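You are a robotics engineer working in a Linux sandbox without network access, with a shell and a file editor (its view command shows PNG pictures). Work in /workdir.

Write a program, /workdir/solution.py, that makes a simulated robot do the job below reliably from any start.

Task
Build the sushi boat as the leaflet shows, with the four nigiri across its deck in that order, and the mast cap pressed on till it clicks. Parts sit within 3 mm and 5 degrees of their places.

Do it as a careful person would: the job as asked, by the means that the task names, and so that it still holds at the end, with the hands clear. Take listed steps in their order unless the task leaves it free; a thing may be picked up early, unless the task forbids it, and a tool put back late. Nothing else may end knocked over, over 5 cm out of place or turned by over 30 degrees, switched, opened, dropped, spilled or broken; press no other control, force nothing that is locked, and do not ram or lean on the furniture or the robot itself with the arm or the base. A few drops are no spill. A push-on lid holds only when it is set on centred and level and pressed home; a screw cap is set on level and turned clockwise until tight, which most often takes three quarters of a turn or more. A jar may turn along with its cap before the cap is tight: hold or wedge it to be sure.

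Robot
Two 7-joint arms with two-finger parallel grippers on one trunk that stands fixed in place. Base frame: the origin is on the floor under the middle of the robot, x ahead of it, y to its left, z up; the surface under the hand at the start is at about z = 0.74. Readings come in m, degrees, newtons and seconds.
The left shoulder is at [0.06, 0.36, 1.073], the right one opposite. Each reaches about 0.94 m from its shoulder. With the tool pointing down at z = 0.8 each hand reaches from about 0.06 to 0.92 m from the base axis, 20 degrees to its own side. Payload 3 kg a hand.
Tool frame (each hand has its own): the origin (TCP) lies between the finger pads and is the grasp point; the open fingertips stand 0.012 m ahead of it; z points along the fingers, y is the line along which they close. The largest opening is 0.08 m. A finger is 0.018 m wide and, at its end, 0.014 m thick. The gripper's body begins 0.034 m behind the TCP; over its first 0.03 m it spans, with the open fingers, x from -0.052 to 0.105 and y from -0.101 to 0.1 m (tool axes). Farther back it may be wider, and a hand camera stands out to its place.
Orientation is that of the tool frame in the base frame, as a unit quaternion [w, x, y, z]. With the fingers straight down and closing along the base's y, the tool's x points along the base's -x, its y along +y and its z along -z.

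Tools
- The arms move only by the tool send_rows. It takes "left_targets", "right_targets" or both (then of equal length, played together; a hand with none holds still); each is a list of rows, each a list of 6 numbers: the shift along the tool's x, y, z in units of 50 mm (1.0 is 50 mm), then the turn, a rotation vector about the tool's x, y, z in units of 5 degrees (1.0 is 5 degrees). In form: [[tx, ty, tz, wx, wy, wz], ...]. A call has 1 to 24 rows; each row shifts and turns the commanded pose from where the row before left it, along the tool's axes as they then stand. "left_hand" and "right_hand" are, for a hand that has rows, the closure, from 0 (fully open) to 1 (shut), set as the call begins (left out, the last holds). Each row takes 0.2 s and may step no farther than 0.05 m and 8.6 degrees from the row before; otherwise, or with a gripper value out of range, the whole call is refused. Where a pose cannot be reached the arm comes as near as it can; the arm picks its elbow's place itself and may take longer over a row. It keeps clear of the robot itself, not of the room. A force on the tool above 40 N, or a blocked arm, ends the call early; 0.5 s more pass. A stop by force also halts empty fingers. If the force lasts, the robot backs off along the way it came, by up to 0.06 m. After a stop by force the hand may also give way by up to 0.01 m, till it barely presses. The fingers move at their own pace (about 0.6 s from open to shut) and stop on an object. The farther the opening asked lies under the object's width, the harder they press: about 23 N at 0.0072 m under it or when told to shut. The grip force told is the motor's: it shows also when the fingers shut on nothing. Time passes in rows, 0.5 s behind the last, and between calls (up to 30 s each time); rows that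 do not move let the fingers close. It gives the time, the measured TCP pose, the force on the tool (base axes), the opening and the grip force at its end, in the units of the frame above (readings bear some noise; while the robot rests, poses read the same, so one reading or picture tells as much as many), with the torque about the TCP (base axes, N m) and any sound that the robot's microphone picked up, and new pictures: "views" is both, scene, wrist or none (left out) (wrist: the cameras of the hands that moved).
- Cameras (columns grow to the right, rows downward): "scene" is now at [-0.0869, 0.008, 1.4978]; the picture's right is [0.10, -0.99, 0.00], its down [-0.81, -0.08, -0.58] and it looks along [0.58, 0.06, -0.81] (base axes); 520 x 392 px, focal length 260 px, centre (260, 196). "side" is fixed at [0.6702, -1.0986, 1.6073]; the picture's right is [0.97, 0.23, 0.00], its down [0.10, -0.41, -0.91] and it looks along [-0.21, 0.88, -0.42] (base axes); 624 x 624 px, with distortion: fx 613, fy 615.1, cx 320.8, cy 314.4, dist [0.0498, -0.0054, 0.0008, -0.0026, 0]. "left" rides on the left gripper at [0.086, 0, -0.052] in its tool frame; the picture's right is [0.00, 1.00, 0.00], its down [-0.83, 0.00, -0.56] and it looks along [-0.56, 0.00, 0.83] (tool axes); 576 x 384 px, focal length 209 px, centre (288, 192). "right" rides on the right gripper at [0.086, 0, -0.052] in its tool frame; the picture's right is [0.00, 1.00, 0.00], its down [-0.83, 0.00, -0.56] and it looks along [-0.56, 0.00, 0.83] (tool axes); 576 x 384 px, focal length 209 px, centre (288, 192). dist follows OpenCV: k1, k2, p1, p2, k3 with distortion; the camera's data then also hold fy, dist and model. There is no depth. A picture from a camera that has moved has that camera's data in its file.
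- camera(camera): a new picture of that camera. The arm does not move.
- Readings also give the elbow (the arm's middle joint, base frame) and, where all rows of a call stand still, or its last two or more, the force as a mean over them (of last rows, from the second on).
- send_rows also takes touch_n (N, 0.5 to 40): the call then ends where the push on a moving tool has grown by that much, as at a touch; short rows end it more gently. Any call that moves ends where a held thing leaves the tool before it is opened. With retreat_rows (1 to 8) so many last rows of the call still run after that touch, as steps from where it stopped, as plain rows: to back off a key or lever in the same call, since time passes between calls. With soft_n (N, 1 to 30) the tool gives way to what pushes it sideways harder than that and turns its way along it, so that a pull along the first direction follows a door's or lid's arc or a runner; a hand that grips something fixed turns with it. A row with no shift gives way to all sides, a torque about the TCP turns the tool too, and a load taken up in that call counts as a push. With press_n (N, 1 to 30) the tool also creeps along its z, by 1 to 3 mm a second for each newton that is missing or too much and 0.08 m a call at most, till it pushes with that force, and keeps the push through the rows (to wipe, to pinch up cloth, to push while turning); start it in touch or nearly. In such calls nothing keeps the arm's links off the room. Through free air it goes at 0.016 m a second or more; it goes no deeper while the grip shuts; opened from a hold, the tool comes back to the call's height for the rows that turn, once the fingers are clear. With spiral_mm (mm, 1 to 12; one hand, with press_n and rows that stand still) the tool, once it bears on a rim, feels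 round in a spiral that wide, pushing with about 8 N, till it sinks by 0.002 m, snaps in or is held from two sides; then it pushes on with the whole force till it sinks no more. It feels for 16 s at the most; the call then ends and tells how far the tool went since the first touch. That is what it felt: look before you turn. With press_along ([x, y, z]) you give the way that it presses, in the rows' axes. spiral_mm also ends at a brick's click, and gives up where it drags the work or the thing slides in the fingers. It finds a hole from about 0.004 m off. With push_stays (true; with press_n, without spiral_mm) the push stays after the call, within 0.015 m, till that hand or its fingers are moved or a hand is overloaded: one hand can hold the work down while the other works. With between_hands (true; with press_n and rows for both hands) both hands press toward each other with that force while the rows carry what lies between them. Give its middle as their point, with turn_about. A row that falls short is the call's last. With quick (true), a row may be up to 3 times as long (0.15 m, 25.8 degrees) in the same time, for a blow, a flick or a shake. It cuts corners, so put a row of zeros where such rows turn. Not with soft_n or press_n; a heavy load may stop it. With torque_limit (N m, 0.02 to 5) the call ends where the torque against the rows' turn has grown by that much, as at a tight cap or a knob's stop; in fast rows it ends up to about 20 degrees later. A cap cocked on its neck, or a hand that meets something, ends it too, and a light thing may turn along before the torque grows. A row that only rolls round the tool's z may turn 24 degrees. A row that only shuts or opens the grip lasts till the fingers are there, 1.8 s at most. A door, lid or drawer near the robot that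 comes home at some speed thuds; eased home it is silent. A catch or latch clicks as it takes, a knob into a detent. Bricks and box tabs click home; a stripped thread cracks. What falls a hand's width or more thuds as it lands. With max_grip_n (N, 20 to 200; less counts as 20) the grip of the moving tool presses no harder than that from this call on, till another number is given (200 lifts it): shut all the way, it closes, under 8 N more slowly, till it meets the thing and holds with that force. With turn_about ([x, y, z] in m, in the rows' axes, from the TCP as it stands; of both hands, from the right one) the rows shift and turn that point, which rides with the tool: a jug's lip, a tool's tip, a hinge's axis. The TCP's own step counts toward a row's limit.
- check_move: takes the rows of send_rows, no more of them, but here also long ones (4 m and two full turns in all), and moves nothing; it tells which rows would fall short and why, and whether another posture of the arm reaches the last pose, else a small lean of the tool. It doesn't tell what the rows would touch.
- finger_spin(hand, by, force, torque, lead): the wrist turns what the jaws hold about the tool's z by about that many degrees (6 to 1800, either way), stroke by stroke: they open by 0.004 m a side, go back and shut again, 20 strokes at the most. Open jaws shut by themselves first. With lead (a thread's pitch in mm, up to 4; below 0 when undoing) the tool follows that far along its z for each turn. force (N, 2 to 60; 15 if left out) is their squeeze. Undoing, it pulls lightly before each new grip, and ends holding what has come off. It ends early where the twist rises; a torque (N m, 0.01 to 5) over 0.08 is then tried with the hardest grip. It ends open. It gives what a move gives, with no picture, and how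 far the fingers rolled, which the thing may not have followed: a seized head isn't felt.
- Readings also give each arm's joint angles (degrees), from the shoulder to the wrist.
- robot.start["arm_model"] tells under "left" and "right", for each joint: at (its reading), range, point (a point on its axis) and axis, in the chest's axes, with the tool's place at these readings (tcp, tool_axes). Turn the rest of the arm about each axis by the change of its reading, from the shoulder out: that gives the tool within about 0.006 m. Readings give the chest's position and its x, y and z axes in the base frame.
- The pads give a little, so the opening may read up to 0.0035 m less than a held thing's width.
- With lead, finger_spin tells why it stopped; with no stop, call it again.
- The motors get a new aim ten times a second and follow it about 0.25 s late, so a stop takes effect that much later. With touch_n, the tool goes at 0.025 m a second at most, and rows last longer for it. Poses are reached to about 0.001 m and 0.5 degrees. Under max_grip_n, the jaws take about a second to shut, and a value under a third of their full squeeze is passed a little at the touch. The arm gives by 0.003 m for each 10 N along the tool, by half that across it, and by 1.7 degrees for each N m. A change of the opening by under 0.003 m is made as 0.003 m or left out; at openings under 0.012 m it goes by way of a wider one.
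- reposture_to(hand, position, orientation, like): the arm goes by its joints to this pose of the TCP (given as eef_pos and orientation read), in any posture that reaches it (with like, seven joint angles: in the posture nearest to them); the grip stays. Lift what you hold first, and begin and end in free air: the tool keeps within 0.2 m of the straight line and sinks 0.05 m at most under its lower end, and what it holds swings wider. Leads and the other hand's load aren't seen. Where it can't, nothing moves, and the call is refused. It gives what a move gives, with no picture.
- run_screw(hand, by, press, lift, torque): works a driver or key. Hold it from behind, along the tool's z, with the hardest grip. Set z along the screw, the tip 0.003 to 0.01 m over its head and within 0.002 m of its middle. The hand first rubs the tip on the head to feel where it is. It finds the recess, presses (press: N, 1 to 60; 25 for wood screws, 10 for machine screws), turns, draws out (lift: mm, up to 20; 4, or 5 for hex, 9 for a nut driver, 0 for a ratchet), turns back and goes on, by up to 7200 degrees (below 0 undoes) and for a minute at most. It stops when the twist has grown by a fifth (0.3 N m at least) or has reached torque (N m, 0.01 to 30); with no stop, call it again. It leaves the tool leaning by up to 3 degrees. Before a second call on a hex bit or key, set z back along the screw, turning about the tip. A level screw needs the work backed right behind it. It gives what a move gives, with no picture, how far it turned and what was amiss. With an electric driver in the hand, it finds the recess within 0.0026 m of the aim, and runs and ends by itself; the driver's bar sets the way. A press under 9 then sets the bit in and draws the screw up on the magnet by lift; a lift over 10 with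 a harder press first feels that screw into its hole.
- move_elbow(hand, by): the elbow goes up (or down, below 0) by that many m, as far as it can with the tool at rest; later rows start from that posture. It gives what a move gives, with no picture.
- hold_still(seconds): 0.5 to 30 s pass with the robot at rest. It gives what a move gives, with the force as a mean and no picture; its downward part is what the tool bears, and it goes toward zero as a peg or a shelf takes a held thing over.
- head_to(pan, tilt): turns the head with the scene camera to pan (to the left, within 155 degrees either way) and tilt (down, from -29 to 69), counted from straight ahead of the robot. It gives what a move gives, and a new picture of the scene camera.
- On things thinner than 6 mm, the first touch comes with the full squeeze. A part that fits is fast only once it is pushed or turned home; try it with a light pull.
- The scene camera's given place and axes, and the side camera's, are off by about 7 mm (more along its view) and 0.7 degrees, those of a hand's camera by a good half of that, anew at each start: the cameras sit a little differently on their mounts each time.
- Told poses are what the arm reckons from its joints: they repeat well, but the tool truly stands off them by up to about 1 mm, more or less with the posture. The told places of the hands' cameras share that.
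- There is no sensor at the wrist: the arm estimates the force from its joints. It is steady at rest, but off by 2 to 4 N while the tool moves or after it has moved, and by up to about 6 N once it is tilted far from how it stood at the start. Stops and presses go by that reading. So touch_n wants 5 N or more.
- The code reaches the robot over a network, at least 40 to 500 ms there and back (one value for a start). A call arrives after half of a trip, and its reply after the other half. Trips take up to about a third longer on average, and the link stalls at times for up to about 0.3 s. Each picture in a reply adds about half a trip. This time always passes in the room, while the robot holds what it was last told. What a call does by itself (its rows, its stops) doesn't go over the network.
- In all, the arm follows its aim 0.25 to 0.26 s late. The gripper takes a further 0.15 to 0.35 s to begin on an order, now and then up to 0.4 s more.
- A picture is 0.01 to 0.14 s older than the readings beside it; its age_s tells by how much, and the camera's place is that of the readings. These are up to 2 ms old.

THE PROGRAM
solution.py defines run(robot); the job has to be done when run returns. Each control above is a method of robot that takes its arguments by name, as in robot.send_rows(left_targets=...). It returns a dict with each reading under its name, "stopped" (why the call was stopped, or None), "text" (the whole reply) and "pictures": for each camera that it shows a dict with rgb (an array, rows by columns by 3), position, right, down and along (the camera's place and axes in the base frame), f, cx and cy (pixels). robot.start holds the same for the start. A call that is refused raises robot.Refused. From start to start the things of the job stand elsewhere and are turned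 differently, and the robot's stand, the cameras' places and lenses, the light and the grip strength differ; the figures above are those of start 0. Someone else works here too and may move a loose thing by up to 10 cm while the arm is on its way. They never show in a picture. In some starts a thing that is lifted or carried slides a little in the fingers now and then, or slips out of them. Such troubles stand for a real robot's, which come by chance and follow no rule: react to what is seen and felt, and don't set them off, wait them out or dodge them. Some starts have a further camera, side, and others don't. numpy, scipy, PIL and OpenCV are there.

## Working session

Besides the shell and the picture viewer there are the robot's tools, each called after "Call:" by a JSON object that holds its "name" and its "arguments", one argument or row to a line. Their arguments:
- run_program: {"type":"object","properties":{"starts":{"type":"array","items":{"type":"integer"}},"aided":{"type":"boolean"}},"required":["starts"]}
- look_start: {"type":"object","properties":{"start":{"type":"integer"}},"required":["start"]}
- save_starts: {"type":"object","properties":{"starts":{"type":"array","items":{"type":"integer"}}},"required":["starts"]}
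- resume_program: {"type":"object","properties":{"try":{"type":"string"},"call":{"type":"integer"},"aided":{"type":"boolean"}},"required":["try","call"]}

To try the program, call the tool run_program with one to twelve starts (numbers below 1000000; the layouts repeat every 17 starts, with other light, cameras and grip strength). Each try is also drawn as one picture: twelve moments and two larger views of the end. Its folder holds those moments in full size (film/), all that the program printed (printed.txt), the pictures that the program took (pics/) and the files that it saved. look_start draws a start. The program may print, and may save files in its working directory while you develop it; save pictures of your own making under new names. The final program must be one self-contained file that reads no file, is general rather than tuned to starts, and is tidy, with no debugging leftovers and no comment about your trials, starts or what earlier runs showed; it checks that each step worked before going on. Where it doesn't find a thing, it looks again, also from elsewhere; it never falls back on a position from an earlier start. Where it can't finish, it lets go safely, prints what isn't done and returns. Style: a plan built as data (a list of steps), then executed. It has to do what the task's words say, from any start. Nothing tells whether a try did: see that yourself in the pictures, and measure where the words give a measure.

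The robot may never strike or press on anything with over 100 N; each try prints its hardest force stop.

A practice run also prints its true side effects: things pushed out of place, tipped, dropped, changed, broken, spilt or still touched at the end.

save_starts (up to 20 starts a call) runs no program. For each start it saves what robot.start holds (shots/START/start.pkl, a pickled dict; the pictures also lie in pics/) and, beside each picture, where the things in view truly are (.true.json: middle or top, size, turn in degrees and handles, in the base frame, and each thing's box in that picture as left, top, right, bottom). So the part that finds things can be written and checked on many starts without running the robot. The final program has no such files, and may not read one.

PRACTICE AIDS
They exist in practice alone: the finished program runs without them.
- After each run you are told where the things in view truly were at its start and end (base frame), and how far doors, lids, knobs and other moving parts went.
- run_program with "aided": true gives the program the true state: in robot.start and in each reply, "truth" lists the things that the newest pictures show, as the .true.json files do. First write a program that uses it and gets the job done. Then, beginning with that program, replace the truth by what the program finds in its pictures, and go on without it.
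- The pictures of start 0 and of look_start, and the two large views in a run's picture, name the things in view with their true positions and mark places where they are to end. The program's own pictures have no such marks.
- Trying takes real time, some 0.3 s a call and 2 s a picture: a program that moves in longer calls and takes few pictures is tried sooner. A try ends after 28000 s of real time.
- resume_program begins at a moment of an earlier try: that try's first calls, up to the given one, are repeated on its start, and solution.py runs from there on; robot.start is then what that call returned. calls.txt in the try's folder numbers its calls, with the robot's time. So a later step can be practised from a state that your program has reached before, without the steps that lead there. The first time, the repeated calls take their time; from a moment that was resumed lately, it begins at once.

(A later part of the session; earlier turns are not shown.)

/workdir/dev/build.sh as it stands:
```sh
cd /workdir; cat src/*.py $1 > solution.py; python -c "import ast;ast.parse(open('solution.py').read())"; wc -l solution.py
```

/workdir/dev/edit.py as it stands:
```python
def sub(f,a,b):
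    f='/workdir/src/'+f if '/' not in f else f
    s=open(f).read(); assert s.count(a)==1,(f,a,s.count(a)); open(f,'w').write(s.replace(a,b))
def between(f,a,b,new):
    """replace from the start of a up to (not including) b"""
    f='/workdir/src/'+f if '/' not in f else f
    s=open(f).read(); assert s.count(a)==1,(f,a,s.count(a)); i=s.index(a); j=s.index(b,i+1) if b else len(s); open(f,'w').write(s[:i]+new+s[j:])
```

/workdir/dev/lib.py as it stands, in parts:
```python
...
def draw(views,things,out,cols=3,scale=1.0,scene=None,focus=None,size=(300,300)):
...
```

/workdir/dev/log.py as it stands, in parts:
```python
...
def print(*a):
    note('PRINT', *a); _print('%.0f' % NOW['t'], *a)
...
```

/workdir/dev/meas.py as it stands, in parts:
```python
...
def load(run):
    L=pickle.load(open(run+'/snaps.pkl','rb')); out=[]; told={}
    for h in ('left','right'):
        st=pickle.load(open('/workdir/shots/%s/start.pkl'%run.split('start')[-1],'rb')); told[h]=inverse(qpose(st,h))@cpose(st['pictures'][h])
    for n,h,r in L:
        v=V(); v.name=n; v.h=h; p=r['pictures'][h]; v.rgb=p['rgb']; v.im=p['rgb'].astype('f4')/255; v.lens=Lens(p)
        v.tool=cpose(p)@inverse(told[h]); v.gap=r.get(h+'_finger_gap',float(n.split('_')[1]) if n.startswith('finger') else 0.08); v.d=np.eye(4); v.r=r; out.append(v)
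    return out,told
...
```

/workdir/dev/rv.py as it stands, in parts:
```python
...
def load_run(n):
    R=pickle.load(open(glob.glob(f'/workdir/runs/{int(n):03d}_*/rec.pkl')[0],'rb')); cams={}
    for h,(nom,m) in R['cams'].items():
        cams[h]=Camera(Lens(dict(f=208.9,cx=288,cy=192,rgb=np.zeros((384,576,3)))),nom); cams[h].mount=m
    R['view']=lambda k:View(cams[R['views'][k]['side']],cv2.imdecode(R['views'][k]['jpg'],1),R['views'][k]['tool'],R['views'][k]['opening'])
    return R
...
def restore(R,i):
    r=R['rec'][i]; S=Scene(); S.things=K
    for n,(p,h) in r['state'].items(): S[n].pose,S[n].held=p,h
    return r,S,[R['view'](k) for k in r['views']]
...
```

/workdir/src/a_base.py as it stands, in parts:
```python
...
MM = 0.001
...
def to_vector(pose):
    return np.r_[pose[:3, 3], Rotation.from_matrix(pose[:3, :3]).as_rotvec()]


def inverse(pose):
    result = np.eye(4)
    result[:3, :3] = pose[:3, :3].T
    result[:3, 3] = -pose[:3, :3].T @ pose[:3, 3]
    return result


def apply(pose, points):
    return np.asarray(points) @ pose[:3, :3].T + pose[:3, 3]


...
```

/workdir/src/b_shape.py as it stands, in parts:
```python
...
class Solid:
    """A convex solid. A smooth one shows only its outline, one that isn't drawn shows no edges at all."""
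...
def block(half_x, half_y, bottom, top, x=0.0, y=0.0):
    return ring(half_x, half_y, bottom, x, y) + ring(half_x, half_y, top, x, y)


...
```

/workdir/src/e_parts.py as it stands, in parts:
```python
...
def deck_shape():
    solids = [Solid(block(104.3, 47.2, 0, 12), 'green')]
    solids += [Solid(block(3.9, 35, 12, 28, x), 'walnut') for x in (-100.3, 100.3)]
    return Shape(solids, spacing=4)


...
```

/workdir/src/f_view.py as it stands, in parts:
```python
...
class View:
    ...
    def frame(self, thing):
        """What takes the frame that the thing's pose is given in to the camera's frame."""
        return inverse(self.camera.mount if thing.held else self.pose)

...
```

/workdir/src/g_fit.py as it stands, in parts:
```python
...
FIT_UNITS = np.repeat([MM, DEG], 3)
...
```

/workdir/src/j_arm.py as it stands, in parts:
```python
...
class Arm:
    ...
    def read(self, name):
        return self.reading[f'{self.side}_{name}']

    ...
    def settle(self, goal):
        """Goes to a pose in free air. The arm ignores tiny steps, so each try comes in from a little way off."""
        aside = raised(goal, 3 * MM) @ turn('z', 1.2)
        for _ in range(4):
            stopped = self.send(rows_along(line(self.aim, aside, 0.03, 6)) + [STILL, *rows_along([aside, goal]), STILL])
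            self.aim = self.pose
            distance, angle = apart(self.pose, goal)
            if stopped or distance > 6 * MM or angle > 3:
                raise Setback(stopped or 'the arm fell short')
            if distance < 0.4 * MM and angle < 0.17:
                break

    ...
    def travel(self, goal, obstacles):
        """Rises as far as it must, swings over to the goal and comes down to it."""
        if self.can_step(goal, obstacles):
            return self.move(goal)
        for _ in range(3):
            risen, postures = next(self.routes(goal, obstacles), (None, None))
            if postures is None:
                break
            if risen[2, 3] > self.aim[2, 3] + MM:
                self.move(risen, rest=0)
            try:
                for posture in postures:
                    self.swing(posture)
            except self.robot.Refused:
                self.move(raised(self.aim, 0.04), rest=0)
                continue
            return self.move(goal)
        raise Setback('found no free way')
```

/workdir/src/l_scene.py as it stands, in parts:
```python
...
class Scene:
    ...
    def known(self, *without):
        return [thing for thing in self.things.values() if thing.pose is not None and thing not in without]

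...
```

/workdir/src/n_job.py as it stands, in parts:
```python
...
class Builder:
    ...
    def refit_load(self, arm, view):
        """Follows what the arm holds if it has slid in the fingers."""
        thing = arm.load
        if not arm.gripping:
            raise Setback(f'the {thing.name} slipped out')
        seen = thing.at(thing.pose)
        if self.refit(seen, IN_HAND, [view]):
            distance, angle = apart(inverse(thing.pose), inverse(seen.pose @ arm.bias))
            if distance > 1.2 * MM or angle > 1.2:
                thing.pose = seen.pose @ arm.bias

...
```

```bash
cd /workdir; cut -c1-140 runs/021_start3/log.txt | head -46; python - <<'E'
import pickle,glob,numpy as np
np.set_printoptions(precision=2,suppress=True,linewidth=200)
R=pickle.load(open('/workdir/runs/021_start3/rec.pkl','rb'))
s=np.array(R['settle']); print(s[:,0]); print(s[:,1:].std(0))
for v in R['views'][:22]:
    m=np.array([.08646,0,-.052]); print(v['side'][0],(v['told'][:3,3]-v['tool'][:3,:3]@m-v['read'][:3,3])*1000,end=' ')
E
```

```text
  79.4  #0 spot hull 14 views ratio1.01 sup0.58 moved0 err[-0.1 -4.1 -0.7] yaw0.7 tilt0/0
  79.4  #1 spot leaflet 14 views ratio0.85 sup0.85 moved0 
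  79.4  #2 spot slate 14 views ratio0.91 sup0.73 moved0 err[-0.3 -0.4 -1.2] yaw-0.2 tilt0/0
  79.4  #3 spot deck 14 views ratio1.07 sup0.69 moved0 err[-0.2 -0.7 -0.6] yaw0.4 tilt0/0
  79.4  #4 spot railing 14 views ratio1.00 sup0.76 moved0 err[-0.0 -0.8 0.1] yaw-0.0 tilt0/0
  79.4  #5 spot other railing 14 views ratio0.89 sup0.75 moved0 err[0.4 -0.6 0.3] yaw0.5 tilt0/0
  79.4  #6 spot roof 14 views ratio0.79 sup0.65 moved0 err[0.4 -0.7 0.4] yaw-0.8 tilt0/0
  79.4  #7 spot cabin 14 views ratio1.05 sup0.72 moved0 err[-0.2 0.0 0.1] yaw-0.6 tilt0/0
  79.4  #8 spot tuna 14 views ratio1.06 sup0.70 moved0 err[0.2 -0.9 0.6] yaw-0.3 tilt0/0
  79.4  #9 spot omelette 14 views ratio0.80 sup0.68 moved0 err[0.1 -0.3 0.6] yaw-0.3 tilt0/0
  79.4  #10 spot prawn 14 views ratio0.64 sup0.71 moved0 err[0.5 -0.6 0.2] yaw0.6 tilt0/0
  79.4  #11 spot mackerel 14 views ratio1.06 sup0.65 moved0 err[-0.1 -1.1 0.4] yaw-0.3 tilt0/0
  79.4  #12 spot sail 14 views ratio0.34 sup0.49 moved0 err[0.1 0.3 0.1] yaw-0.1 tilt0/0
  79.4  #13 spot cap 14 views ratio0.75 sup0.34 moved0 err[-1.0 0.5 0.7] yaw44.7 tilt85/85
  79.4 APPROACH deck left cost0.0 w8 open26 lean0 [100.3 0.0 26.0] call 39
 127.5  #14 spot deck 2 views ratio1.10 sup0.84 moved1 err[-0.4 -0.3 -0.5] yaw0.2 tilt0/0
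 127.5 GRASP deck
 148.4  #15 deck held 0.51>0.91  [-2.4 0.2 1.8 -0.4 -1.0 -0.0] err[-0.1 0.2 0.2] yaw0.2 tilt0/0
 148.4   gap7.8 force26.0 in hand [-2.0 0.4 2.6 -0.4 -1.0 0.1] bias [1.2 0.0 -1.1 -0.1 0.6 -0.3]
 148.4 INSERT deck call 58
 158.1  #16 deck held 0.69>0.86  [-0.5 -0.2 0.6 0.1 -0.1 0.2] err[-2.7 -0.2 -2.2] yaw-0.5 tilt0/1
 158.1  #17 hull  0.81>0.79  [-0.4 0.0 0.2 0.0 -0.0 0.0] err[-0.6 0.7 0.2] yaw0.5 tilt0/0
 166.4  #18 deck held 0.68>0.83  [-0.2 -0.0 0.2 -0.1 0.1 0.1] err[-2.3 -0.0 -2.1] yaw0.2 tilt0/1
 166.4  #19 hull  0.82>0.81  [0.0 -0.0 0.0 -0.0 -0.1 -0.0] err[-0.6 0.6 0.0] yaw0.5 tilt0/0
 174.8  #20 deck held 0.75>0.84  [-0.7 -0.2 0.8 -0.1 -0.3 0.3] err[-2.3 -0.1 -2.6] yaw-0.6 tilt0/1
 174.8  #21 hull  0.82>0.84  [0.0 -0.1 -0.1 -0.0 -0.0 0.0] err[-0.6 0.5 -0.1] yaw0.5 tilt0/0
 181.8   stop: stopped in row 10 (left hand): the force on the tool changed heard None F [1.6 1.6 3.5]
 182.9  #22 deck held 0.39>0.86  [-1.9 -0.7 0.1 -0.1 3.6 0.0] err[-3.5 -0.4 -2.7] yaw-0.5 tilt0/8
 184.9   stop: stopped in row 4 (left hand): the force on the tool changed  heard None F [2.9 -0.9 3.5]
 186.0  #23 deck held 0.30>0.84  [-0.1 0.0 -0.8 0.0 3.0 -0.1] err[-4.6 0.2 -3.3] yaw-0.4 tilt1/8
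 188.4 PRINT Setback: the deck did not go home
 188.4 RECOVER
 190.8 INSERT deck call 82
 197.2  #24 deck held 0.50>0.90  [-0.6 0.2 1.6 -0.6 1.0 -0.4] err[-4.7 1.2 -1.6] yaw-0.3 tilt2/1
 197.2  #25 hull  0.88>0.87  [-0.2 0.2 -0.3 -0.1 -0.0 0.1] err[-0.8 0.7 -0.4] yaw-0.4 tilt0/0
 205.6  #26 deck held 0.87>0.89  [0.0 -0.1 0.1 0.3 0.4 0.2] err[-5.5 0.1 -4.9] yaw0.4 tilt0/2
 205.6  #27 hull  0.86>0.87  [-0.0 -0.0 -0.3 -0.1 -0.0 0.0] err[-0.8 0.7 -0.4] yaw-0.4 tilt0/0
 213.9  #28 deck held 0.89>0.85  [-0.2 -0.2 0.4 0.5 0.4 0.4] err[-5.4 -0.2 -4.9] yaw0.5 tilt0/3
 213.9  #29 hull  0.85>0.85  [-0.0 -0.0 -0.3 -0.1 -0.0 -0.0] err[-0.8 0.7 -0.3] yaw-0.4 tilt0/0
 224.1   stop: stopped in row 10 (left hand): the force on the tool changed heard None F [-0.5 0.4 1.5]
 225.3  #30 deck held 0.33>0.79  [-0.3 0.0 -2.8 -0.8 -3.6 -0.2] err[-5.7 0.2 -4.6] yaw-0.2 tilt0/4
 227.7   stop: stopped in row 6 (left hand): the force on the tool changed  heard None F [2.8 0.9 2.4]
 228.8  #31 deck held 0.63>0.86  [0.5 0.0 1.0 -0.1 4.3 -0.2] err[-7.3 -0.7 -2.7] yaw0.7 tilt0/8
 231.2 PRINT Setback: the deck did not go home
 231.2 RECOVER
 233.7 INSERT deck call 106
[4. 4. 4. 2. 4. 4. 4. 4. 4. 4. 4. 2. 4. 2. 4. 2. 4. 4. 4. 4. 4. 4. 4. 4. 4. 4.]
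[0.34 0.3  0.32 0.16 0.21 0.16]
l [ 0.76 -1.    0.  ] r [-0.14 -0.8  -0.8 ] l [ 0.59 -0.84 -0.29] l [ 0.6  -1.16 -0.32] l [ 0.71 -0.74  0.  ] l [ 0.79 -0.9  -0.07] l [ 0.67 -1.33 -0.12] l [ 0.6  -0.91 -0.09] r [-0.14 -0.67 -1.02] r [ 0.53 -0.93 -1.01] r [ 0.06 -0.96 -1.24] r [ 0.09 -0.7  -0.87] r [ 0.06 -0.59 -0.82] r [ 0.21 -0.64 -0.94] l [ 0.81 -0.92 -0.32] l [ 0.51 -1.14 -0.01] l [ 0.58 -0.86 -0.01] l [ 0.48 -0.94 -0.23] l [ 0.62 -1.11 -0.25] l [ 0.73 -1.09 -0.67] l [ 0.46 -0.99 -0.37] l [ 0.39 -0.71 -0.06] 
```

```bash
cd /workdir; export OMP_NUM_THREADS=1 OPENBLAS_NUM_THREADS=1; cat > dev/q2.py <<'E'
exec(open('/workdir/dev/rv.py').read().split("if __name__")[0])
R=load_run(21)
r,S,V=restore(R,14); p=r['result'][0]; d=S['deck']; d.pose=p
for h,(n,m) in R['cams'].items(): print(h,to_vector(inverse(n)@m)/FIT_UNITS)
ims=[draw([V[1]],[d],None,1,2.6,[])[250:850,600:1400]]
r,S,V=restore(R,15)
for k in (16,17):
    ims.append(draw([R['view'](k)],[S['deck']],None,1,2.6,[])[100:700,600:1400])
r,S,V=restore(R,21)
ims.append(draw([V[-1]],[S['deck'],S['hull']],None,1,2.6,[S['deck']])[100:700,600:1400])
cv2.imwrite('/workdir/v/d.png',np.vstack([np.hstack(ims[:2]),np.hstack(ims[2:])]))
E
python dev/q2.py
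```

```text
left [ 1.46  2.89  1.13  0.42  0.46 -0.12]
right [ 6.72  1.22  2.45  0.01 -0.    0.11]
```

View /workdir/v/d.png

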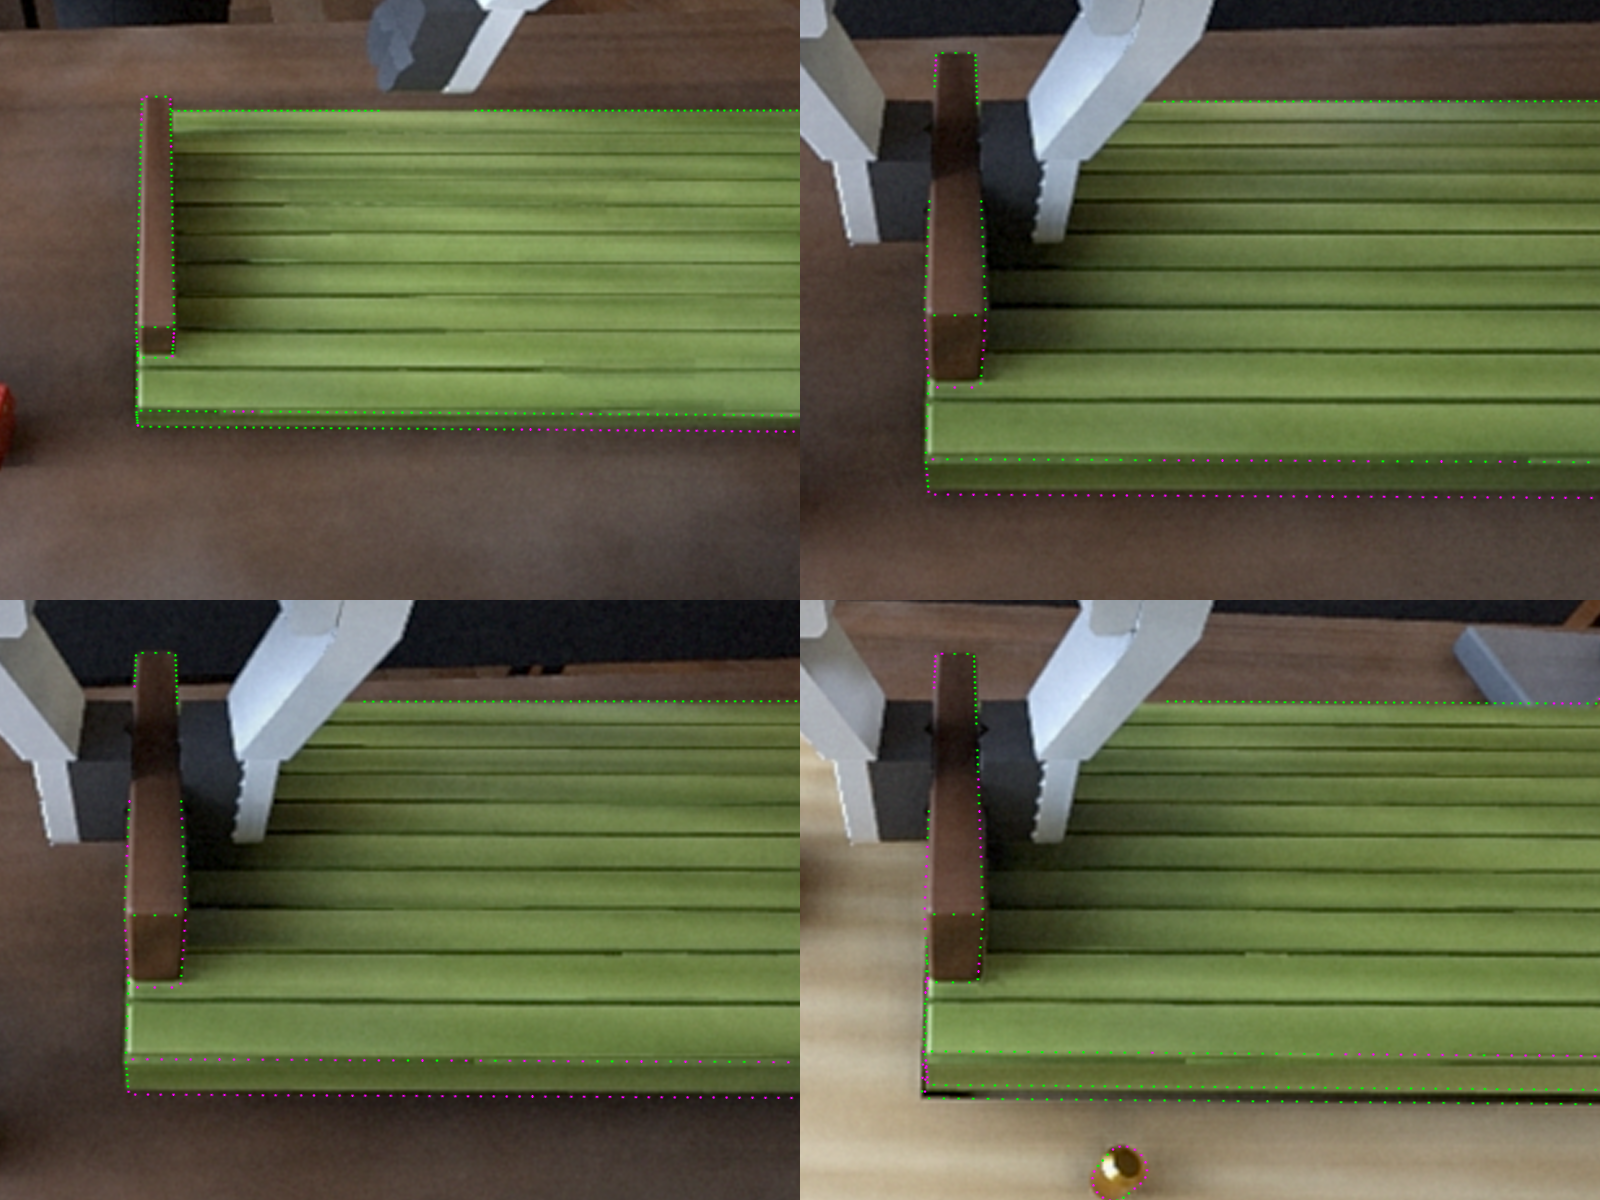

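```bash
cd /workdir; python - <<'E'
exec(open('dev/edit.py').read())
sub('e_parts.py',"""[Solid(block(104.3, 47.2, 0, 12), 'green')]""","""[Solid(block(104.3, 47.2, 2, 12), 'green'), Solid(block(102.3, 45.2, 0, 2), 'green', drawn=False)]""")
sub('e_parts.py',"block(3.9, 35, 12, 28, x)","block(3.9, 35, 13, 28, x)")
sub('n_job.py',"if distance > 1.2 * MM or angle > 1.2:","if distance > 3.5 * MM or angle > 3:")
sub('j_arm.py',"for _ in range(4):\n            stopped","for _ in range(3):\n            stopped")
sub('j_arm.py',"if distance < 0.4 * MM and angle < 0.17:","if distance < 0.6 * MM and angle < 0.2:")
E
bash dev/build.sh dev/log.py
```

```text
1894 solution.py
```

Call:
{"name": "run_program", "arguments": {
  "starts": [3],
  "aided": true
}}

```text
start 3: the program ran to its end; ended at 1272 s after 612 calls; force stops 0; side effects: none; picture: runs/022_start3/film.png
truly, at the start (base frame, m): boat hull middle [0.573, 0.102, 0.782], turned -87.0 degrees; bamboo deck middle [0.415, 0.094, 0.754], turned -93.0 degrees; boat cabin middle [0.535, 0.434, 0.763], turned 68.0 degrees; cabin roof middle [0.566, 0.584, 0.756], turned 101.0 degrees; boat railing middle [0.334, -0.179, 0.752], turned -95.0 degrees; boat railing middle [0.443, -0.124, 0.752], turned -102.0 degrees; boat mast middle [0.525, -0.235, 0.834], turned -90.0 degrees; boat sail middle [0.61, -0.197, 0.809], turned -90.0 degrees; tuna nigiri middle [0.416, 0.559, 0.753], turned -83.0 degrees; omelette nigiri middle [0.639, 0.437, 0.753], turned -18.0 degrees; prawn nigiri middle [0.376, 0.362, 0.765], turned -20.0 degrees; mackerel nigiri middle [0.64, 0.512, 0.753], turned 120.0 degrees; mast cap middle [0.705, -0.161, 0.749], turned 54.0 degrees; sushi slate middle [0.388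, 0.406, 0.746], turned -94.0 degrees
truly, at the end (base frame, m): boat hull middle [0.573, 0.102, 0.782], turned -87.0 degrees; bamboo deck middle [0.57, 0.148, 0.794], turned -87.0 degrees; boat cabin middle [0.561, 0.296, 0.815], turned -177.0 degrees; cabin roof middle [0.56, 0.297, 0.846], turned -176.0 degrees; boat railing middle [0.632, 0.152, 0.804], turned -87.0 degrees; boat railing middle [0.509, 0.145, 0.804], turned -87.0 degrees; boat mast middle [0.58, -0.011, 0.87], turned -86.0 degrees; boat sail middle [0.58, -0.011, 0.903], turned -86.0 degrees; tuna nigiri middle [0.565, 0.219, 0.805], turned 92.0 degrees; omelette nigiri middle [0.568, 0.171, 0.805], turned -86.0 degrees; prawn nigiri middle [0.571, 0.126, 0.805], turned -86.0 degrees; mackerel nigiri middle [0.574, 0.08, 0.805], turned 93.0 degrees; mast cap middle [0.58, -0.011, 0.965], turned -27.0 degrees; sushi slate middle [0.388, 0.406, 0.746], turned -94.0 degrees
832 moved: prawn 68 at 831.8
cpu 178 s, 172 pictures
```

```bash
cd /workdir; mkdir -p keep; cp solution.py keep/dev_022.py; tail -n +15 runs/022_start3/log.txt | cut -c1-125 | grep -v " hull  0" | sed 's/stopped in row//; s/(left hand): the force on the tool changed//; s/(right hand): the force on the tool changed//; s/^ *[0-9.]* //'
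```

```text
APPROACH deck left cost0.0 w8 open26 lean0 [100.3 0.0 26.0] call 39
 #14 spot deck 2 views ratio1.03 sup0.83 moved1 err[-0.1 -0.2 -0.5] yaw0.3 tilt0/0
GRASP deck
 #15 deck held 0.82>0.85  [0.4 0.2 -0.3 -0.3 0.1 -0.5] err[0.7 1.0 0.2] yaw0.3 tilt0/0
  gap7.8 force26.0 in hand [0.3 -0.1 0.2 -0.0 0.0 0.1] bias [-0.4 -0.1 0.2 0.0 -0.1 0.3]
INSERT deck call 57
 #16 deck held 0.56>0.79  [0.6 0.1 -1.0 -0.6 0.5 -0.6] err[0.7 0.8 -0.3] yaw-0.6 tilt0/0
 #18 deck held 0.57>0.74  [0.7 0.1 -0.9 -0.6 0.7 -0.6] err[0.7 0.8 0.8] yaw-0.3 tilt0/1
 #20 deck held 0.56>0.83  [1.6 -0.3 6.2 -0.9 -7.8 -0.7] err[0.5 0.9 0.1] yaw0.4 tilt0/1
 #22 deck held 0.37>0.76  [1.2 -0.0 -0.5 -0.1 -1.8 -0.0] err[-0.3 0.8 -6.7] yaw0.5 tilt0/7
RELEASE deck F [0.4 2.5 7.2]
 #24 deck  0.59>0.63  [0.0 -0.1 0.7 -0.6 0.4 0.3] err[-0.0 0.6 -5.4] yaw0.8 tilt1/8
IN PLACE deck
APPROACH railing right cost0.5 w12 open30 lean0 [0.0 0.0 22.0] call 82
 #25 spot railing 2 views ratio1.11 sup0.97 moved1 err[-0.0 -0.2 0.3] yaw-0.1 tilt0/0
GRASP railing
 #26 railing held 0.98>0.98  [0.0 -0.0 -0.0 0.0 -0.1 0.0] err[-0.1 0.2 -0.5] yaw-0.1 tilt0/0
  gap11.3 force26.6 in hand [-0.3 0.3 -0.3 -0.0 -0.0 -0.0] bias [-0.0 -0.0 0.2 -0.0 -0.4 -0.0]
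INSERT railing call 99
 #27 railing held 0.94>0.98  [0.0 0.0 0.4 0.0 0.2 -0.0] err[-0.4 0.4 0.0] yaw0.2 tilt0/0
 #29 railing held 0.93>0.98  [0.1 -0.3 1.6 -0.0 1.3 0.2] err[-0.7 0.3 -0.7] yaw-0.4 tilt0/0
 #31 railing held 0.88>0.96  [0.1 -0.3 1.5 -0.0 1.1 0.2] err[0.1 0.0 0.4] yaw-0.4 tilt0/1
TRUTH bamboo deck moved [0.0 0.0 -6.0]
 #33 railing held 0.82>0.94  [0.1 -0.3 1.4 -0.1 0.9 0.2] err[-0.5 0.0 0.3] yaw0.4 tilt0/0
RELEASE railing F [-2.1 -5.8 7.5]
 #35 railing  0.94>0.96  [0.4 -0.0 -0.4 -0.1 -0.5 -0.0] err[-0.1 -0.5 0.3] yaw0.3 tilt0/0
IN PLACE railing
APPROACH other railing left cost0.0 w12 open30 lean0 [0.0 0.0 22.0] call 122
 #36 spot other railing 2 views ratio0.91 sup0.99 moved1 err[-0.2 -0.6 -0.4] yaw0.3 tilt0/0
GRASP other railing
 #37 other railing held 0.96>0.99  [0.4 0.0 0.2 -0.0 -0.6 -0.0] err[-0.8 -0.4 -1.5] yaw0.4 tilt0/1
  gap11.3 force25.8 in hand [0.5 -0.2 -0.0 -0.0 0.0 -0.0] bias [-0.0 0.0 0.8 0.0 0.9 -0.0]
INSERT other railing call 141
 #38 other railing held 0.87>0.92  [0.5 -0.1 -0.1 -0.0 -1.4 -0.0] err[-0.4 -0.2 -1.0] yaw0.2 tilt0/1
 #40 other railing held 0.81>0.88  [0.5 -0.1 0.6 -0.0 -1.0 0.1] err[-0.3 -0.6 -1.4] yaw0.4 tilt0/1
 #42 other railing held 0.84>0.91  [0.5 -0.1 0.2 -0.0 -1.1 0.0] err[-0.1 -0.1 -0.8] yaw0.5 tilt0/1
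 #44 other railing held 0.93>1.00  [0.5 -0.1 0.5 -0.0 -0.5 0.0] err[0.0 -0.1 -0.6] yaw0.5 tilt0/0
RELEASE other railing F [-1.3 2.7 9.7]
 #46 other railing  0.66>0.83  [0.4 -0.0 -0.9 -0.1 -0.0 -0.1] err[-0.2 0.0 -0.1] yaw0.3 tilt0/0
IN PLACE other railing
APPROACH cabin left cost0.0 w44 open62 lean0 [0.0 0.0 27.0] call 166
 #47 spot cabin 2 views ratio1.09 sup0.88 moved0 err[0.2 0.1 0.4] yaw-0.2 tilt0/0
GRASP cabin
 #48 cabin held 0.94>0.93  [-0.0 0.0 0.0 -0.0 0.1 -0.1] err[0.1 -0.0 0.0] yaw0.1 tilt0/0
  gap44.1 force25.8 in hand [0.3 -0.3 0.8 0.0 -0.0 -0.0] bias [0.1 -0.0 -0.1 0.2 -0.0 0.0]
INSERT cabin call 179
 #49 cabin held 0.84>0.84  [-0.1 0.0 0.0 -0.1 -0.1 -0.0] err[0.6 0.9 -0.2] yaw-0.4 tilt0/0
 #51 cabin held 0.87>0.88  [-0.1 0.0 0.1 -0.1 0.0 -0.2] err[0.6 0.1 0.6] yaw0.4 tilt0/0
 #53 cabin held 0.88>0.88  [-0.2 0.0 0.1 -0.1 -0.1 -0.2] err[-0.1 0.0 0.0] yaw-0.4 tilt0/0
 #55 cabin held 0.77>0.77  [-0.1 0.0 0.1 -0.2 0.0 -0.1] err[-0.1 0.6 0.1] yaw0.3 tilt0/0
RELEASE cabin F [1.6 2.4 10.3]
 #57 cabin  0.79>0.79  [-0.0 -0.1 0.0 -0.0 0.0 -0.2] err[0.0 0.6 0.3] yaw0.3 tilt0/0
IN PLACE cabin
APPROACH roof left cost0.0 w54 open72 lean0 [0.0 0.0 13.3] call 204
 #58 spot roof 2 views ratio0.96 sup0.70 moved0 err[0.6 -0.5 0.8] yaw-0.4 tilt0/0
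GRASP roof
 #59 roof held 0.83>0.83  [-0.0 -0.0 0.0 0.1 -0.0 0.1] err[0.2 -0.3 0.5] yaw-0.1 tilt0/0
  gap53.6 force26.6 in hand [-0.2 -0.3 -0.6 -0.0 0.0 0.0] bias [0.2 -0.0 -0.1 -0.1 0.2 -0.0]
INSERT roof call 219
 #60 roof held 0.74>0.75  [-0.3 0.0 0.2 -0.1 -0.1 -0.2] err[0.5 -0.1 0.7] yaw0.3 tilt0/0
 #62 roof held 0.76>0.76  [-0.4 0.0 0.2 -0.1 -0.2 -0.2] err[0.7 1.0 -0.0] yaw-0.2 tilt0/0
 #64 roof held 0.76>0.76  [-0.3 0.0 0.2 -0.3 -0.1 -0.2] err[0.3 -0.0 0.2] yaw0.4 tilt0/1
 #66 roof held 0.74>0.76  [-0.3 0.0 0.2 -0.2 0.0 -0.1] err[-0.1 -0.1 -0.1] yaw-0.4 tilt0/0
RELEASE roof F [0.1 -1.2 6.2]
 #68 roof  0.63>0.66  [-0.3 0.5 0.0 -0.4 0.0 0.3] err[0.7 0.1 1.0] yaw-0.2 tilt0/0
IN PLACE roof
APPROACH tuna left cost0.0 w60 open78 lean0 [-0.0 0.0 17.3] call 243
 #69 spot tuna 2 views ratio1.07 sup0.83 moved1 err[-0.0 0.1 -0.4] yaw-0.9 tilt3/0
GRASP tuna
  stop:  3 (left hand): the held thing left the tool;  heard None F [2.2 -0.1 0.6]
 #70 tuna held 0.58>0.80  [0.0 0.0 -0.0 0.1 0.0 0.1] err[0.5 0.3 -0.5] yaw-0.0 tilt3/0
  gap57.4 force0.8 in hand [-0.2 -0.1 0.7 0.0 -0.0 0.0] bias [0.5 0.1 -0.3 -0.5 -1.8 0.1]
INSERT tuna call 256
 #71 tuna held 0.68>0.78  [-0.8 0.1 0.3 -0.1 0.6 -0.2] err[0.5 0.1 -0.4] yaw-0.5 tilt0/3
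 #73 tuna held 0.68>0.75  [-1.3 -0.0 0.8 0.2 0.8 0.1] err[-0.3 -0.2 -0.5] yaw-0.5 tilt0/3
 #75 tuna held 0.61>0.78  [-3.3 -0.2 1.9 0.0 -0.2 -0.5] err[0.2 0.1 -0.4] yaw-0.4 tilt0/3
 #77 tuna held 0.36>0.68  [-0.6 -0.1 -0.2 0.6 -0.4 -0.2] err[-0.4 -3.5 -2.4] yaw0.4 tilt0/3
RELEASE tuna F [1.4 0.3 0.5]
 #79 tuna  0.11>0.71  [-0.3 1.7 -2.6 2.6 -0.3 -0.1] err[-0.8 -2.1 -3.0] yaw0.4 tilt2/0
NOT IN PLACE tuna
APPROACH tuna left cost3.0 w60 open66 lean2 [-0.0 0.0 17.3] call 281
 #80 spot tuna 2 views ratio1.14 sup0.63 moved1 err[-0.6 -1.8 -2.5] yaw1.1 tilt3/0
GRASP tuna
 #81 tuna held 0.15>0.77  [0.4 0.8 -1.2 1.5 1.1 -0.3] err[0.3 -1.6 -3.0] yaw0.1 tilt3/0
  gap56.3 force2.7 in hand [-0.3 0.0 0.2 -0.0 -0.0 0.0] bias [-0.1 0.0 -0.5 -0.1 -2.0 0.0]
INSERT tuna call 295
 #82 tuna held 0.15>0.79  [0.9 0.9 -1.6 0.8 0.7 -1.2] err[0.2 -1.6 -2.6] yaw0.6 tilt0/3
 #84 tuna held 0.14>0.73  [0.3 0.8 -1.0 1.9 1.3 0.3] err[0.6 -1.7 -2.6] yaw0.6 tilt0/3
 #86 tuna held 0.17>0.69  [-3.5 -0.4 0.9 1.3 -0.6 -0.3] err[0.1 -1.8 -2.6] yaw0.6 tilt0/3
 #88 tuna held 0.00>0.75  [-0.2 -0.1 -0.3 0.1 1.6 0.0] err[0.5 -5.5 -3.5] yaw0.9 tilt0/2
RELEASE tuna F [-0.3 2.4 1.0]
 #90 tuna  0.22>0.69  [-0.6 2.2 -2.5 2.6 -1.0 -0.3] err[-1.0 -1.5 -2.6] yaw1.2 tilt3/0
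NOT IN PLACE tuna
APPROACH tuna left cost3.0 w60 open66 lean3 [-0.0 0.0 17.3] call 317
 #91 spot tuna 2 views ratio1.19 sup0.63 moved0 err[-0.9 -1.4 -2.6] yaw1.5 tilt3/0
GRASP tuna
 #92 tuna held 0.12>0.69  [-2.0 -0.2 0.1 0.3 0.6 -0.2] err[0.6 -1.6 -2.9] yaw1.0 tilt3/0
  gap57.4 force1.6 in hand [-0.5 0.0 -0.4 -0.0 -0.0 0.0] bias [0.1 -0.0 0.1 0.0 -0.2 0.0]
INSERT tuna call 331
 #93 tuna held 0.11>0.79  [1.1 0.9 -2.4 1.4 -1.1 0.4] err[0.1 -1.4 -3.0] yaw1.6 tilt0/3
 #95 tuna held 0.13>0.69  [-1.6 -0.1 -0.1 0.2 0.2 -0.3] err[0.6 -1.8 -2.5] yaw1.2 tilt0/4
 #97 tuna held 0.18>0.70  [-1.9 -0.3 -0.7 1.1 -2.2 0.3] err[0.3 -1.2 -2.4] yaw1.5 tilt0/3
 #99 tuna held 0.00>0.00 REJECTED [-0.1 0.0 -0.1 -0.0 0.2 -0.0] err[0.4 -1.2 -2.0] yaw1.5 tilt0/3
RELEASE tuna F [1.1 0.5 1.7]
 #101 tuna  0.40>0.64  [-0.2 0.7 -0.7 1.6 0.1 -1.0] err[0.5 -1.0 -0.8] yaw0.5 tilt2/0
IN PLACE tuna
APPROACH omelette left cost0.0 w60 open78 lean0 [-0.0 0.0 17.3] call 355
 #102 spot omelette 2 views ratio0.54 sup0.69 moved1 err[0.2 -0.3 -0.1] yaw-0.5 tilt0/0
GRASP omelette
 #103 omelette held 0.55>0.79  [-1.9 -0.6 1.0 -0.4 -1.2 -0.1] err[-0.1 -0.7 -0.3] yaw0.4 tilt0/0
  gap58.0 force3.0 in hand [0.0 0.0 0.1 0.0 0.0 -0.0] bias [-0.3 0.3 0.1 0.5 1.0 0.2]
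INSERT omelette call 369
 #104 omelette held 0.55>0.82  [-0.2 0.0 -0.0 -0.3 -0.0 -0.4] err[-0.4 0.2 -0.2] yaw-0.3 tilt0/0
 #106 omelette held 0.57>0.82  [-0.3 0.1 0.1 -0.4 -0.0 -0.5] err[-0.0 -0.1 -0.3] yaw0.4 tilt0/1
 #108 omelette held 0.55>0.77  [-0.3 0.1 0.1 -0.2 0.0 -0.3] err[0.4 0.1 -0.3] yaw-0.4 tilt0/0
 #110 omelette held 0.42>0.90  [-2.3 -0.6 0.9 -0.6 -0.4 -0.3] err[0.1 -0.1 0.0] yaw-0.4 tilt0/0
RELEASE omelette F [1.5 -1.3 0.6]
 #112 omelette  0.69>0.79  [-0.7 -0.5 -0.3 1.6 0.1 -0.0] err[-0.3 -0.1 -0.2] yaw-0.5 tilt2/0
IN PLACE omelette
APPROACH prawn left cost0.3 w60 open78 lean10 [0.2 0.0 17.3] call 394
TRUTH prawn nigiri moved [16.0 66.0 0.0]
 #113 spot prawn 2 views ratio0.77 sup0.95 moved68 err[-0.2 -0.3 0.2] yaw0.5 tilt0/0
PRINT moved: prawn 68 at 831.8
APPROACH prawn left cost0.2 w60 open78 lean10 [0.2 0.0 17.3] call 401
 #114 spot prawn 2 views ratio0.44 sup0.80 moved1 err[0.3 -0.3 -0.5] yaw0.0 tilt0/0
GRASP prawn
 #115 prawn held 0.69>0.80  [-0.6 0.1 0.2 0.2 0.3 -0.0] err[0.0 -0.1 -0.3] yaw-0.1 tilt0/0
  gap58.0 force3.0 in hand [-0.1 0.1 0.3 0.0 -0.0 -0.0] bias [0.4 0.2 -0.4 0.3 0.5 -0.2]
INSERT prawn call 413
 #116 prawn held 0.52>0.85  [-0.3 0.2 -0.0 0.1 1.2 -0.3] err[0.2 -0.8 -1.0] yaw-0.6 tilt0/0
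 #118 prawn held 0.53>0.87  [-0.4 0.1 -0.0 0.1 1.2 -0.2] err[0.4 -0.0 -0.2] yaw0.3 tilt0/0
 #120 prawn held 0.56>0.86  [-0.5 0.2 0.2 0.3 0.9 -0.1] err[0.4 -0.5 -1.0] yaw0.4 tilt0/0
 #122 prawn held 0.54>0.86  [-0.5 0.2 0.1 0.3 1.3 -0.2] err[0.5 -0.2 -0.2] yaw-0.6 tilt0/0
RELEASE prawn F [0.4 -0.2 2.1]
 #124 prawn  0.80>0.86  [-0.2 0.2 -0.5 1.0 0.1 -0.0] err[-0.1 -0.3 -0.6] yaw-0.5 tilt1/0
IN PLACE prawn
APPROACH mackerel left cost0.0 w60 open78 lean0 [-0.0 0.0 17.3] call 438
 #125 spot mackerel 2 views ratio0.66 sup0.62 moved1 err[-0.5 -0.5 -0.0] yaw0.3 tilt2/0
GRASP mackerel
  stop:  4 (left hand): the held thing left the tool;  heard None F [0.6 1.8 1.6]
 #126 mackerel held 0.72>0.73  [-0.0 -0.1 0.0 0.0 -0.0 0.1] err[0.2 -0.9 -0.3] yaw0.2 tilt2/0
  gap57.7 force2.9 in hand [0.4 -0.6 0.1 0.0 -0.0 -0.0] bias [0.3 -0.1 -0.2 0.4 -0.3 -0.1]
INSERT mackerel call 454
 #127 mackerel held 0.67>0.69  [-0.4 0.1 0.2 -0.2 0.4 -0.1] err[-0.2 -0.6 -0.3] yaw-0.3 tilt0/2
 #129 mackerel held 0.70>0.82  [-0.7 -0.5 0.4 -0.4 0.1 -0.1] err[-0.4 -0.8 0.2] yaw0.5 tilt0/2
 #131 mackerel held 0.68>0.68  [-0.0 0.1 -0.1 -0.4 0.2 -0.1] err[-0.1 0.3 -0.1] yaw0.5 tilt1/2
 #133 mackerel held 0.38>0.57  [-2.0 -0.1 0.8 -0.4 0.4 0.1] err[-0.5 -0.1 0.1] yaw-0.5 tilt0/1
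RELEASE mackerel F [0.6 0.7 1.7]
 #135 mackerel  0.61>0.56  [0.3 0.6 0.8 1.6 0.1 0.0] err[0.3 0.6 0.7] yaw0.5 tilt1/0
IN PLACE mackerel
APPROACH mast right cost0.0 w8 open26 lean0 [0.0 0.0 158.0] call 478
 #136 mast  0.71>0.73  [-0.3 -0.4 -0.6 -0.0 0.1 -0.3] err[-0.4 -0.3 -0.2] yaw-0.3 tilt0/0
GRASP mast
 #137 mast held 0.84>0.87  [1.4 0.1 -0.7 -0.1 -1.1 -0.0] err[-0.7 -0.2 -0.8] yaw0.5 tilt0/0
  gap8.1 force26.1 in hand [0.1 -0.1 -0.7 0.0 0.0 0.0] bias [-3.5 -0.1 1.5 0.1 2.2 0.7]
INSERT mast call 495
 #138 mast held 0.84>0.80  [0.7 -0.0 0.2 -0.0 -1.1 -0.1] err[-0.7 -0.3 -0.5] yaw0.4 tilt0/0
 #140 mast held 0.79>0.82  [0.6 0.1 -0.4 0.0 -0.7 -0.1] err[-0.7 0.0 -0.4] yaw0.4 tilt0/0
 #142 mast held 0.80>0.78  [1.4 0.0 -0.2 -0.1 -1.6 -0.1] err[-0.2 -0.4 -0.5] yaw-0.4 tilt0/0
 #144 mast held 0.79>0.82  [0.2 -0.0 -0.3 -0.2 -0.6 -0.0] err[-0.4 -0.3 -0.9] yaw-0.2 tilt0/0
RELEASE mast F [-0.9 -1.8 0.9]
 #146 mast  0.72>0.77  [-0.0 -0.3 -1.2 0.0 -0.3 -0.2] err[-0.0 -0.4 -0.8] yaw-0.7 tilt0/0
IN PLACE mast
APPROACH sail right cost0.0 w14 open32 lean0 [0.0 0.0 83.0] call 516
 #147 sail  0.61>0.61  [-0.2 -0.2 0.0 0.1 0.1 -0.1] err[-0.2 -0.1 0.0] yaw-0.1 tilt0/0
GRASP sail
 #148 sail held 0.79>0.82  [0.1 0.1 -0.1 0.1 -0.0 -0.2] err[0.5 -0.3 -0.2] yaw0.2 tilt0/0
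  gap13.6 force25.6 in hand [-0.1 0.4 0.2 -0.0 -0.0 0.1] bias [-0.1 -0.2 -0.0 -0.5 0.1 0.2]
INSERT sail call 532
 #149 sail held 0.79>0.79  [-0.2 -0.0 0.2 0.0 -0.2 -0.2] err[0.2 -0.2 -0.3] yaw0.3 tilt0/0
 #151 mast  0.72>0.74  [0.2 0.5 -0.0 0.1 -0.3 -0.0] err[-0.2 -0.4 0.5] yaw-0.6 tilt0/0
 #152 sail held 0.82>0.82  [-0.2 -0.0 0.1 0.1 -0.2 -0.2] err[-0.2 0.1 0.0] yaw0.5 tilt1/0
 #154 mast  0.75>0.76  [0.0 0.1 -0.0 0.1 -0.1 -0.0] err[-0.1 -0.3 0.7] yaw-0.6 tilt0/0
 #155 sail held 0.82>0.81  [-0.3 -0.1 0.2 0.1 -0.2 -0.1] err[-0.2 0.2 -0.1] yaw0.2 tilt1/0
 #157 mast  0.77>0.77  [0.0 0.0 -0.0 0.1 -0.1 -0.0] err[-0.1 -0.3 0.8] yaw-0.6 tilt1/0
 #158 sail held 0.87>0.91  [-0.3 -0.1 0.3 0.1 -0.0 -0.0] err[-0.1 -0.4 -0.3] yaw-0.5 tilt0/0
RELEASE sail F [0.7 -3.6 4.4]
 #160 mast  0.44>0.49  [0.1 0.2 0.0 -0.1 0.1 -0.0] err[0.0 0.0 1.3] yaw-0.5 tilt0/0
 #161 sail  0.66>0.69  [0.0 -0.1 -0.9 -0.4 0.3 -0.0] err[-0.2 -0.3 -0.2] yaw-0.6 tilt0/0
IN PLACE sail
APPROACH cap right cost0.0 w18 open36 lean5 [4.5 0.0 14.0] call 558
 #162 spot cap 2 views ratio0.99 sup0.38 moved1 err[-0.5 -0.2 -0.2] yaw25.9 tilt85/85
GRASP cap
 #163 cap held 0.21>0.26  [-0.5 -0.0 0.2 -0.0 0.2 0.1] err[0.2 -0.0 -0.4] yaw5.8 tilt85/85
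  gap17.4 force26.5 in hand [-0.1 0.0 -0.2 0.0 -0.0 -0.0] bias [-0.1 0.1 -0.2 -0.0 -1.1 -0.1]
INSERT cap call 573
 #164 cap held 0.40>0.41  [-0.7 -0.0 0.7 -0.0 -0.4 0.1] err[-0.1 0.1 -0.2] yaw0.4 tilt1/0
 #166 mast  0.34>0.34  [0.2 0.1 -0.0 -0.0 0.1 0.0] err[0.4 0.2 0.4] yaw-0.5 tilt0/0
 #167 cap held 0.39>0.49  [-0.6 -0.0 0.7 0.0 -1.9 -0.8] err[-0.1 -0.3 0.4] yaw0.4 tilt1/0
 #169 mast  0.29>0.32 REJECTED [-0.2 -0.3 -0.0 -0.3 0.3 -0.0] err[0.1 -0.1 0.3] yaw-0.5 tilt0/0
 #170 cap held 0.36>0.53  [-0.1 0.1 0.3 0.2 -1.5 -0.5] err[-0.2 -0.4 0.3] yaw0.4 tilt0/0
 #172 mast  0.31>0.29 REJECTED [-0.2 -0.3 -0.0 -0.3 0.3 0.0] err[0.1 -0.1 0.3] yaw-0.5 tilt0/0
  stop:  9  heard None F [2.9 -3.6 -2.2]
 #173 cap held 0.27>0.46  [0.4 -0.2 0.0 0.0 -1.4 0.2] err[-0.0 0.1 -0.3] yaw0.4 tilt1/0
RELEASE cap F [2.9 -3.6 -2.1]
 #175 mast  0.53>0.66  [-0.5 -0.4 -0.0 -0.1 0.2 0.0] err[0.1 0.2 0.5] yaw-0.5 tilt0/0
 #176 cap  0.36>0.44  [0.5 -0.2 0.1 0.4 -0.3 -0.0] err[0.6 -0.1 0.6] yaw30.5 tilt1/0
IN PLACE cap
 #178 mast  0.45>0.41  [0.0 -0.3 -0.0 0.1 0.0 0.0] err[-0.4 -0.1 1.4] yaw-0.6 tilt0/0
  stop: None heard snap F [0.9 -2.3 12.4]
press 12.0 [580.9 -9.8 989.9] snap
```

View /workdir/runs/022_start3/film.png

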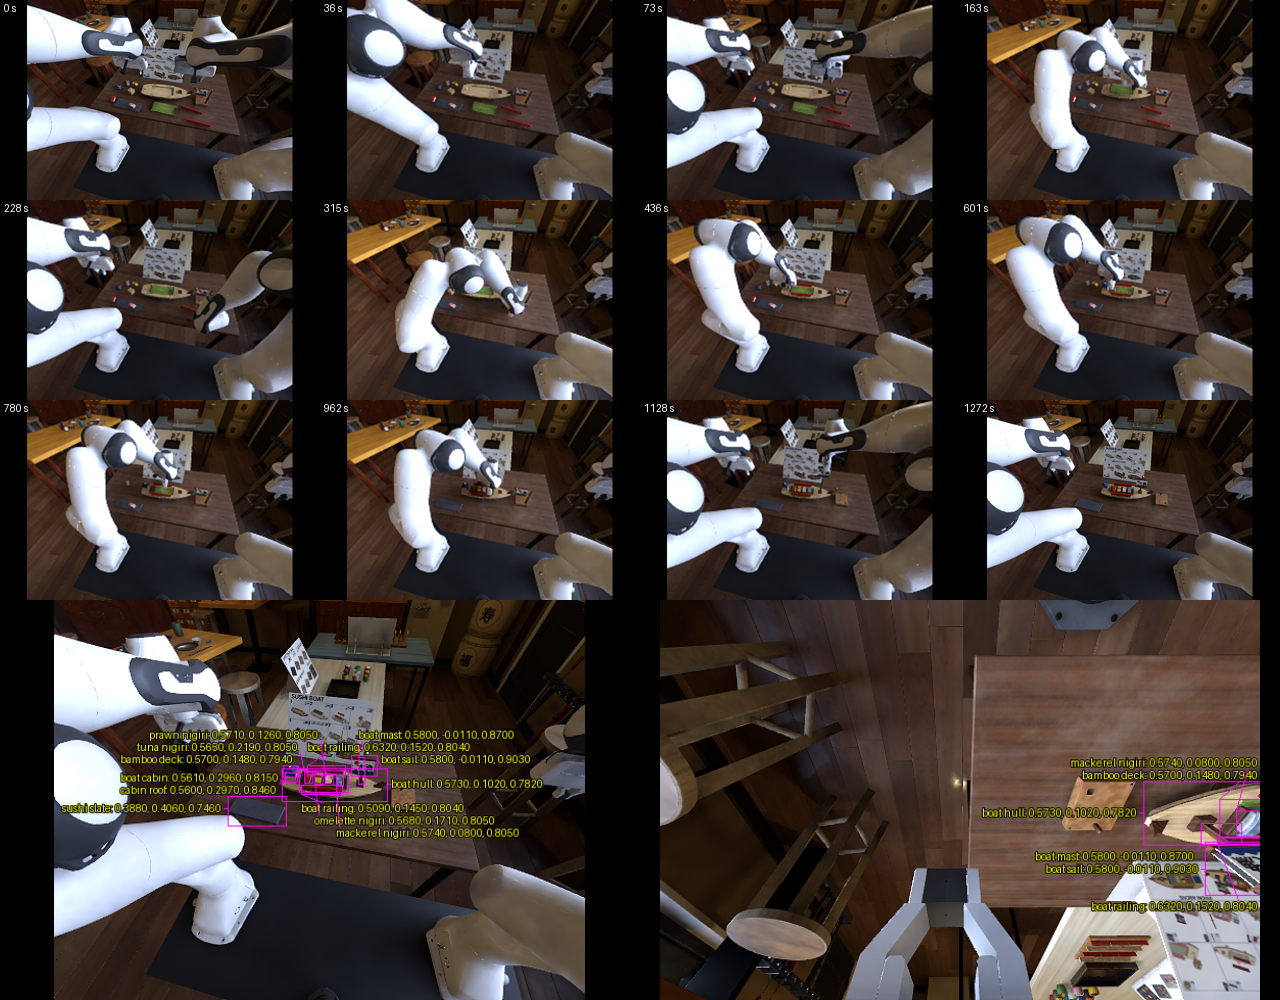

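```bash
cd /workdir; export OMP_NUM_THREADS=1 OPENBLAS_NUM_THREADS=1; cat > dev/rz.py <<'E'
"""zoomed fits: rz.py RUN rec[p][+]... ; p = prior instead of the result"""
exec(open('/workdir/dev/rv.py').read().split("if __name__")[0])
R=load_run(sys.argv[1]); ims=[]
for a in sys.argv[2:]:
    r,S,V=restore(R,int(a.rstrip('+p'))); t=S[r['name']]
    if r['result'][0] is not None and 'p' not in a: t.pose=r['result'][0]
    for v in (V if '+' in a else V[-1:]):
        d=np.linalg.norm(apply(v.frame(t),t.middle)); sc=float(np.clip(230*d/209/t.shape.radius,1.2,4))
        im=draw([v],[t],None,1,sc,S.known(),t,(520,400)); cv2.putText(im,a+' '+t.name,(30,20),0,.6,(0,255,255),2); ims.append(im)
while len(ims)%3: ims.append(ims[0]*0)
cv2.imwrite('/workdir/v/d.png',np.vstack([np.hstack(ims[i:i+3]) for i in range(0,len(ims),3)]))
E
python dev/rz.py 22 20 24+ 69 75p 75 79+ 80
```

```text
(no output)
```

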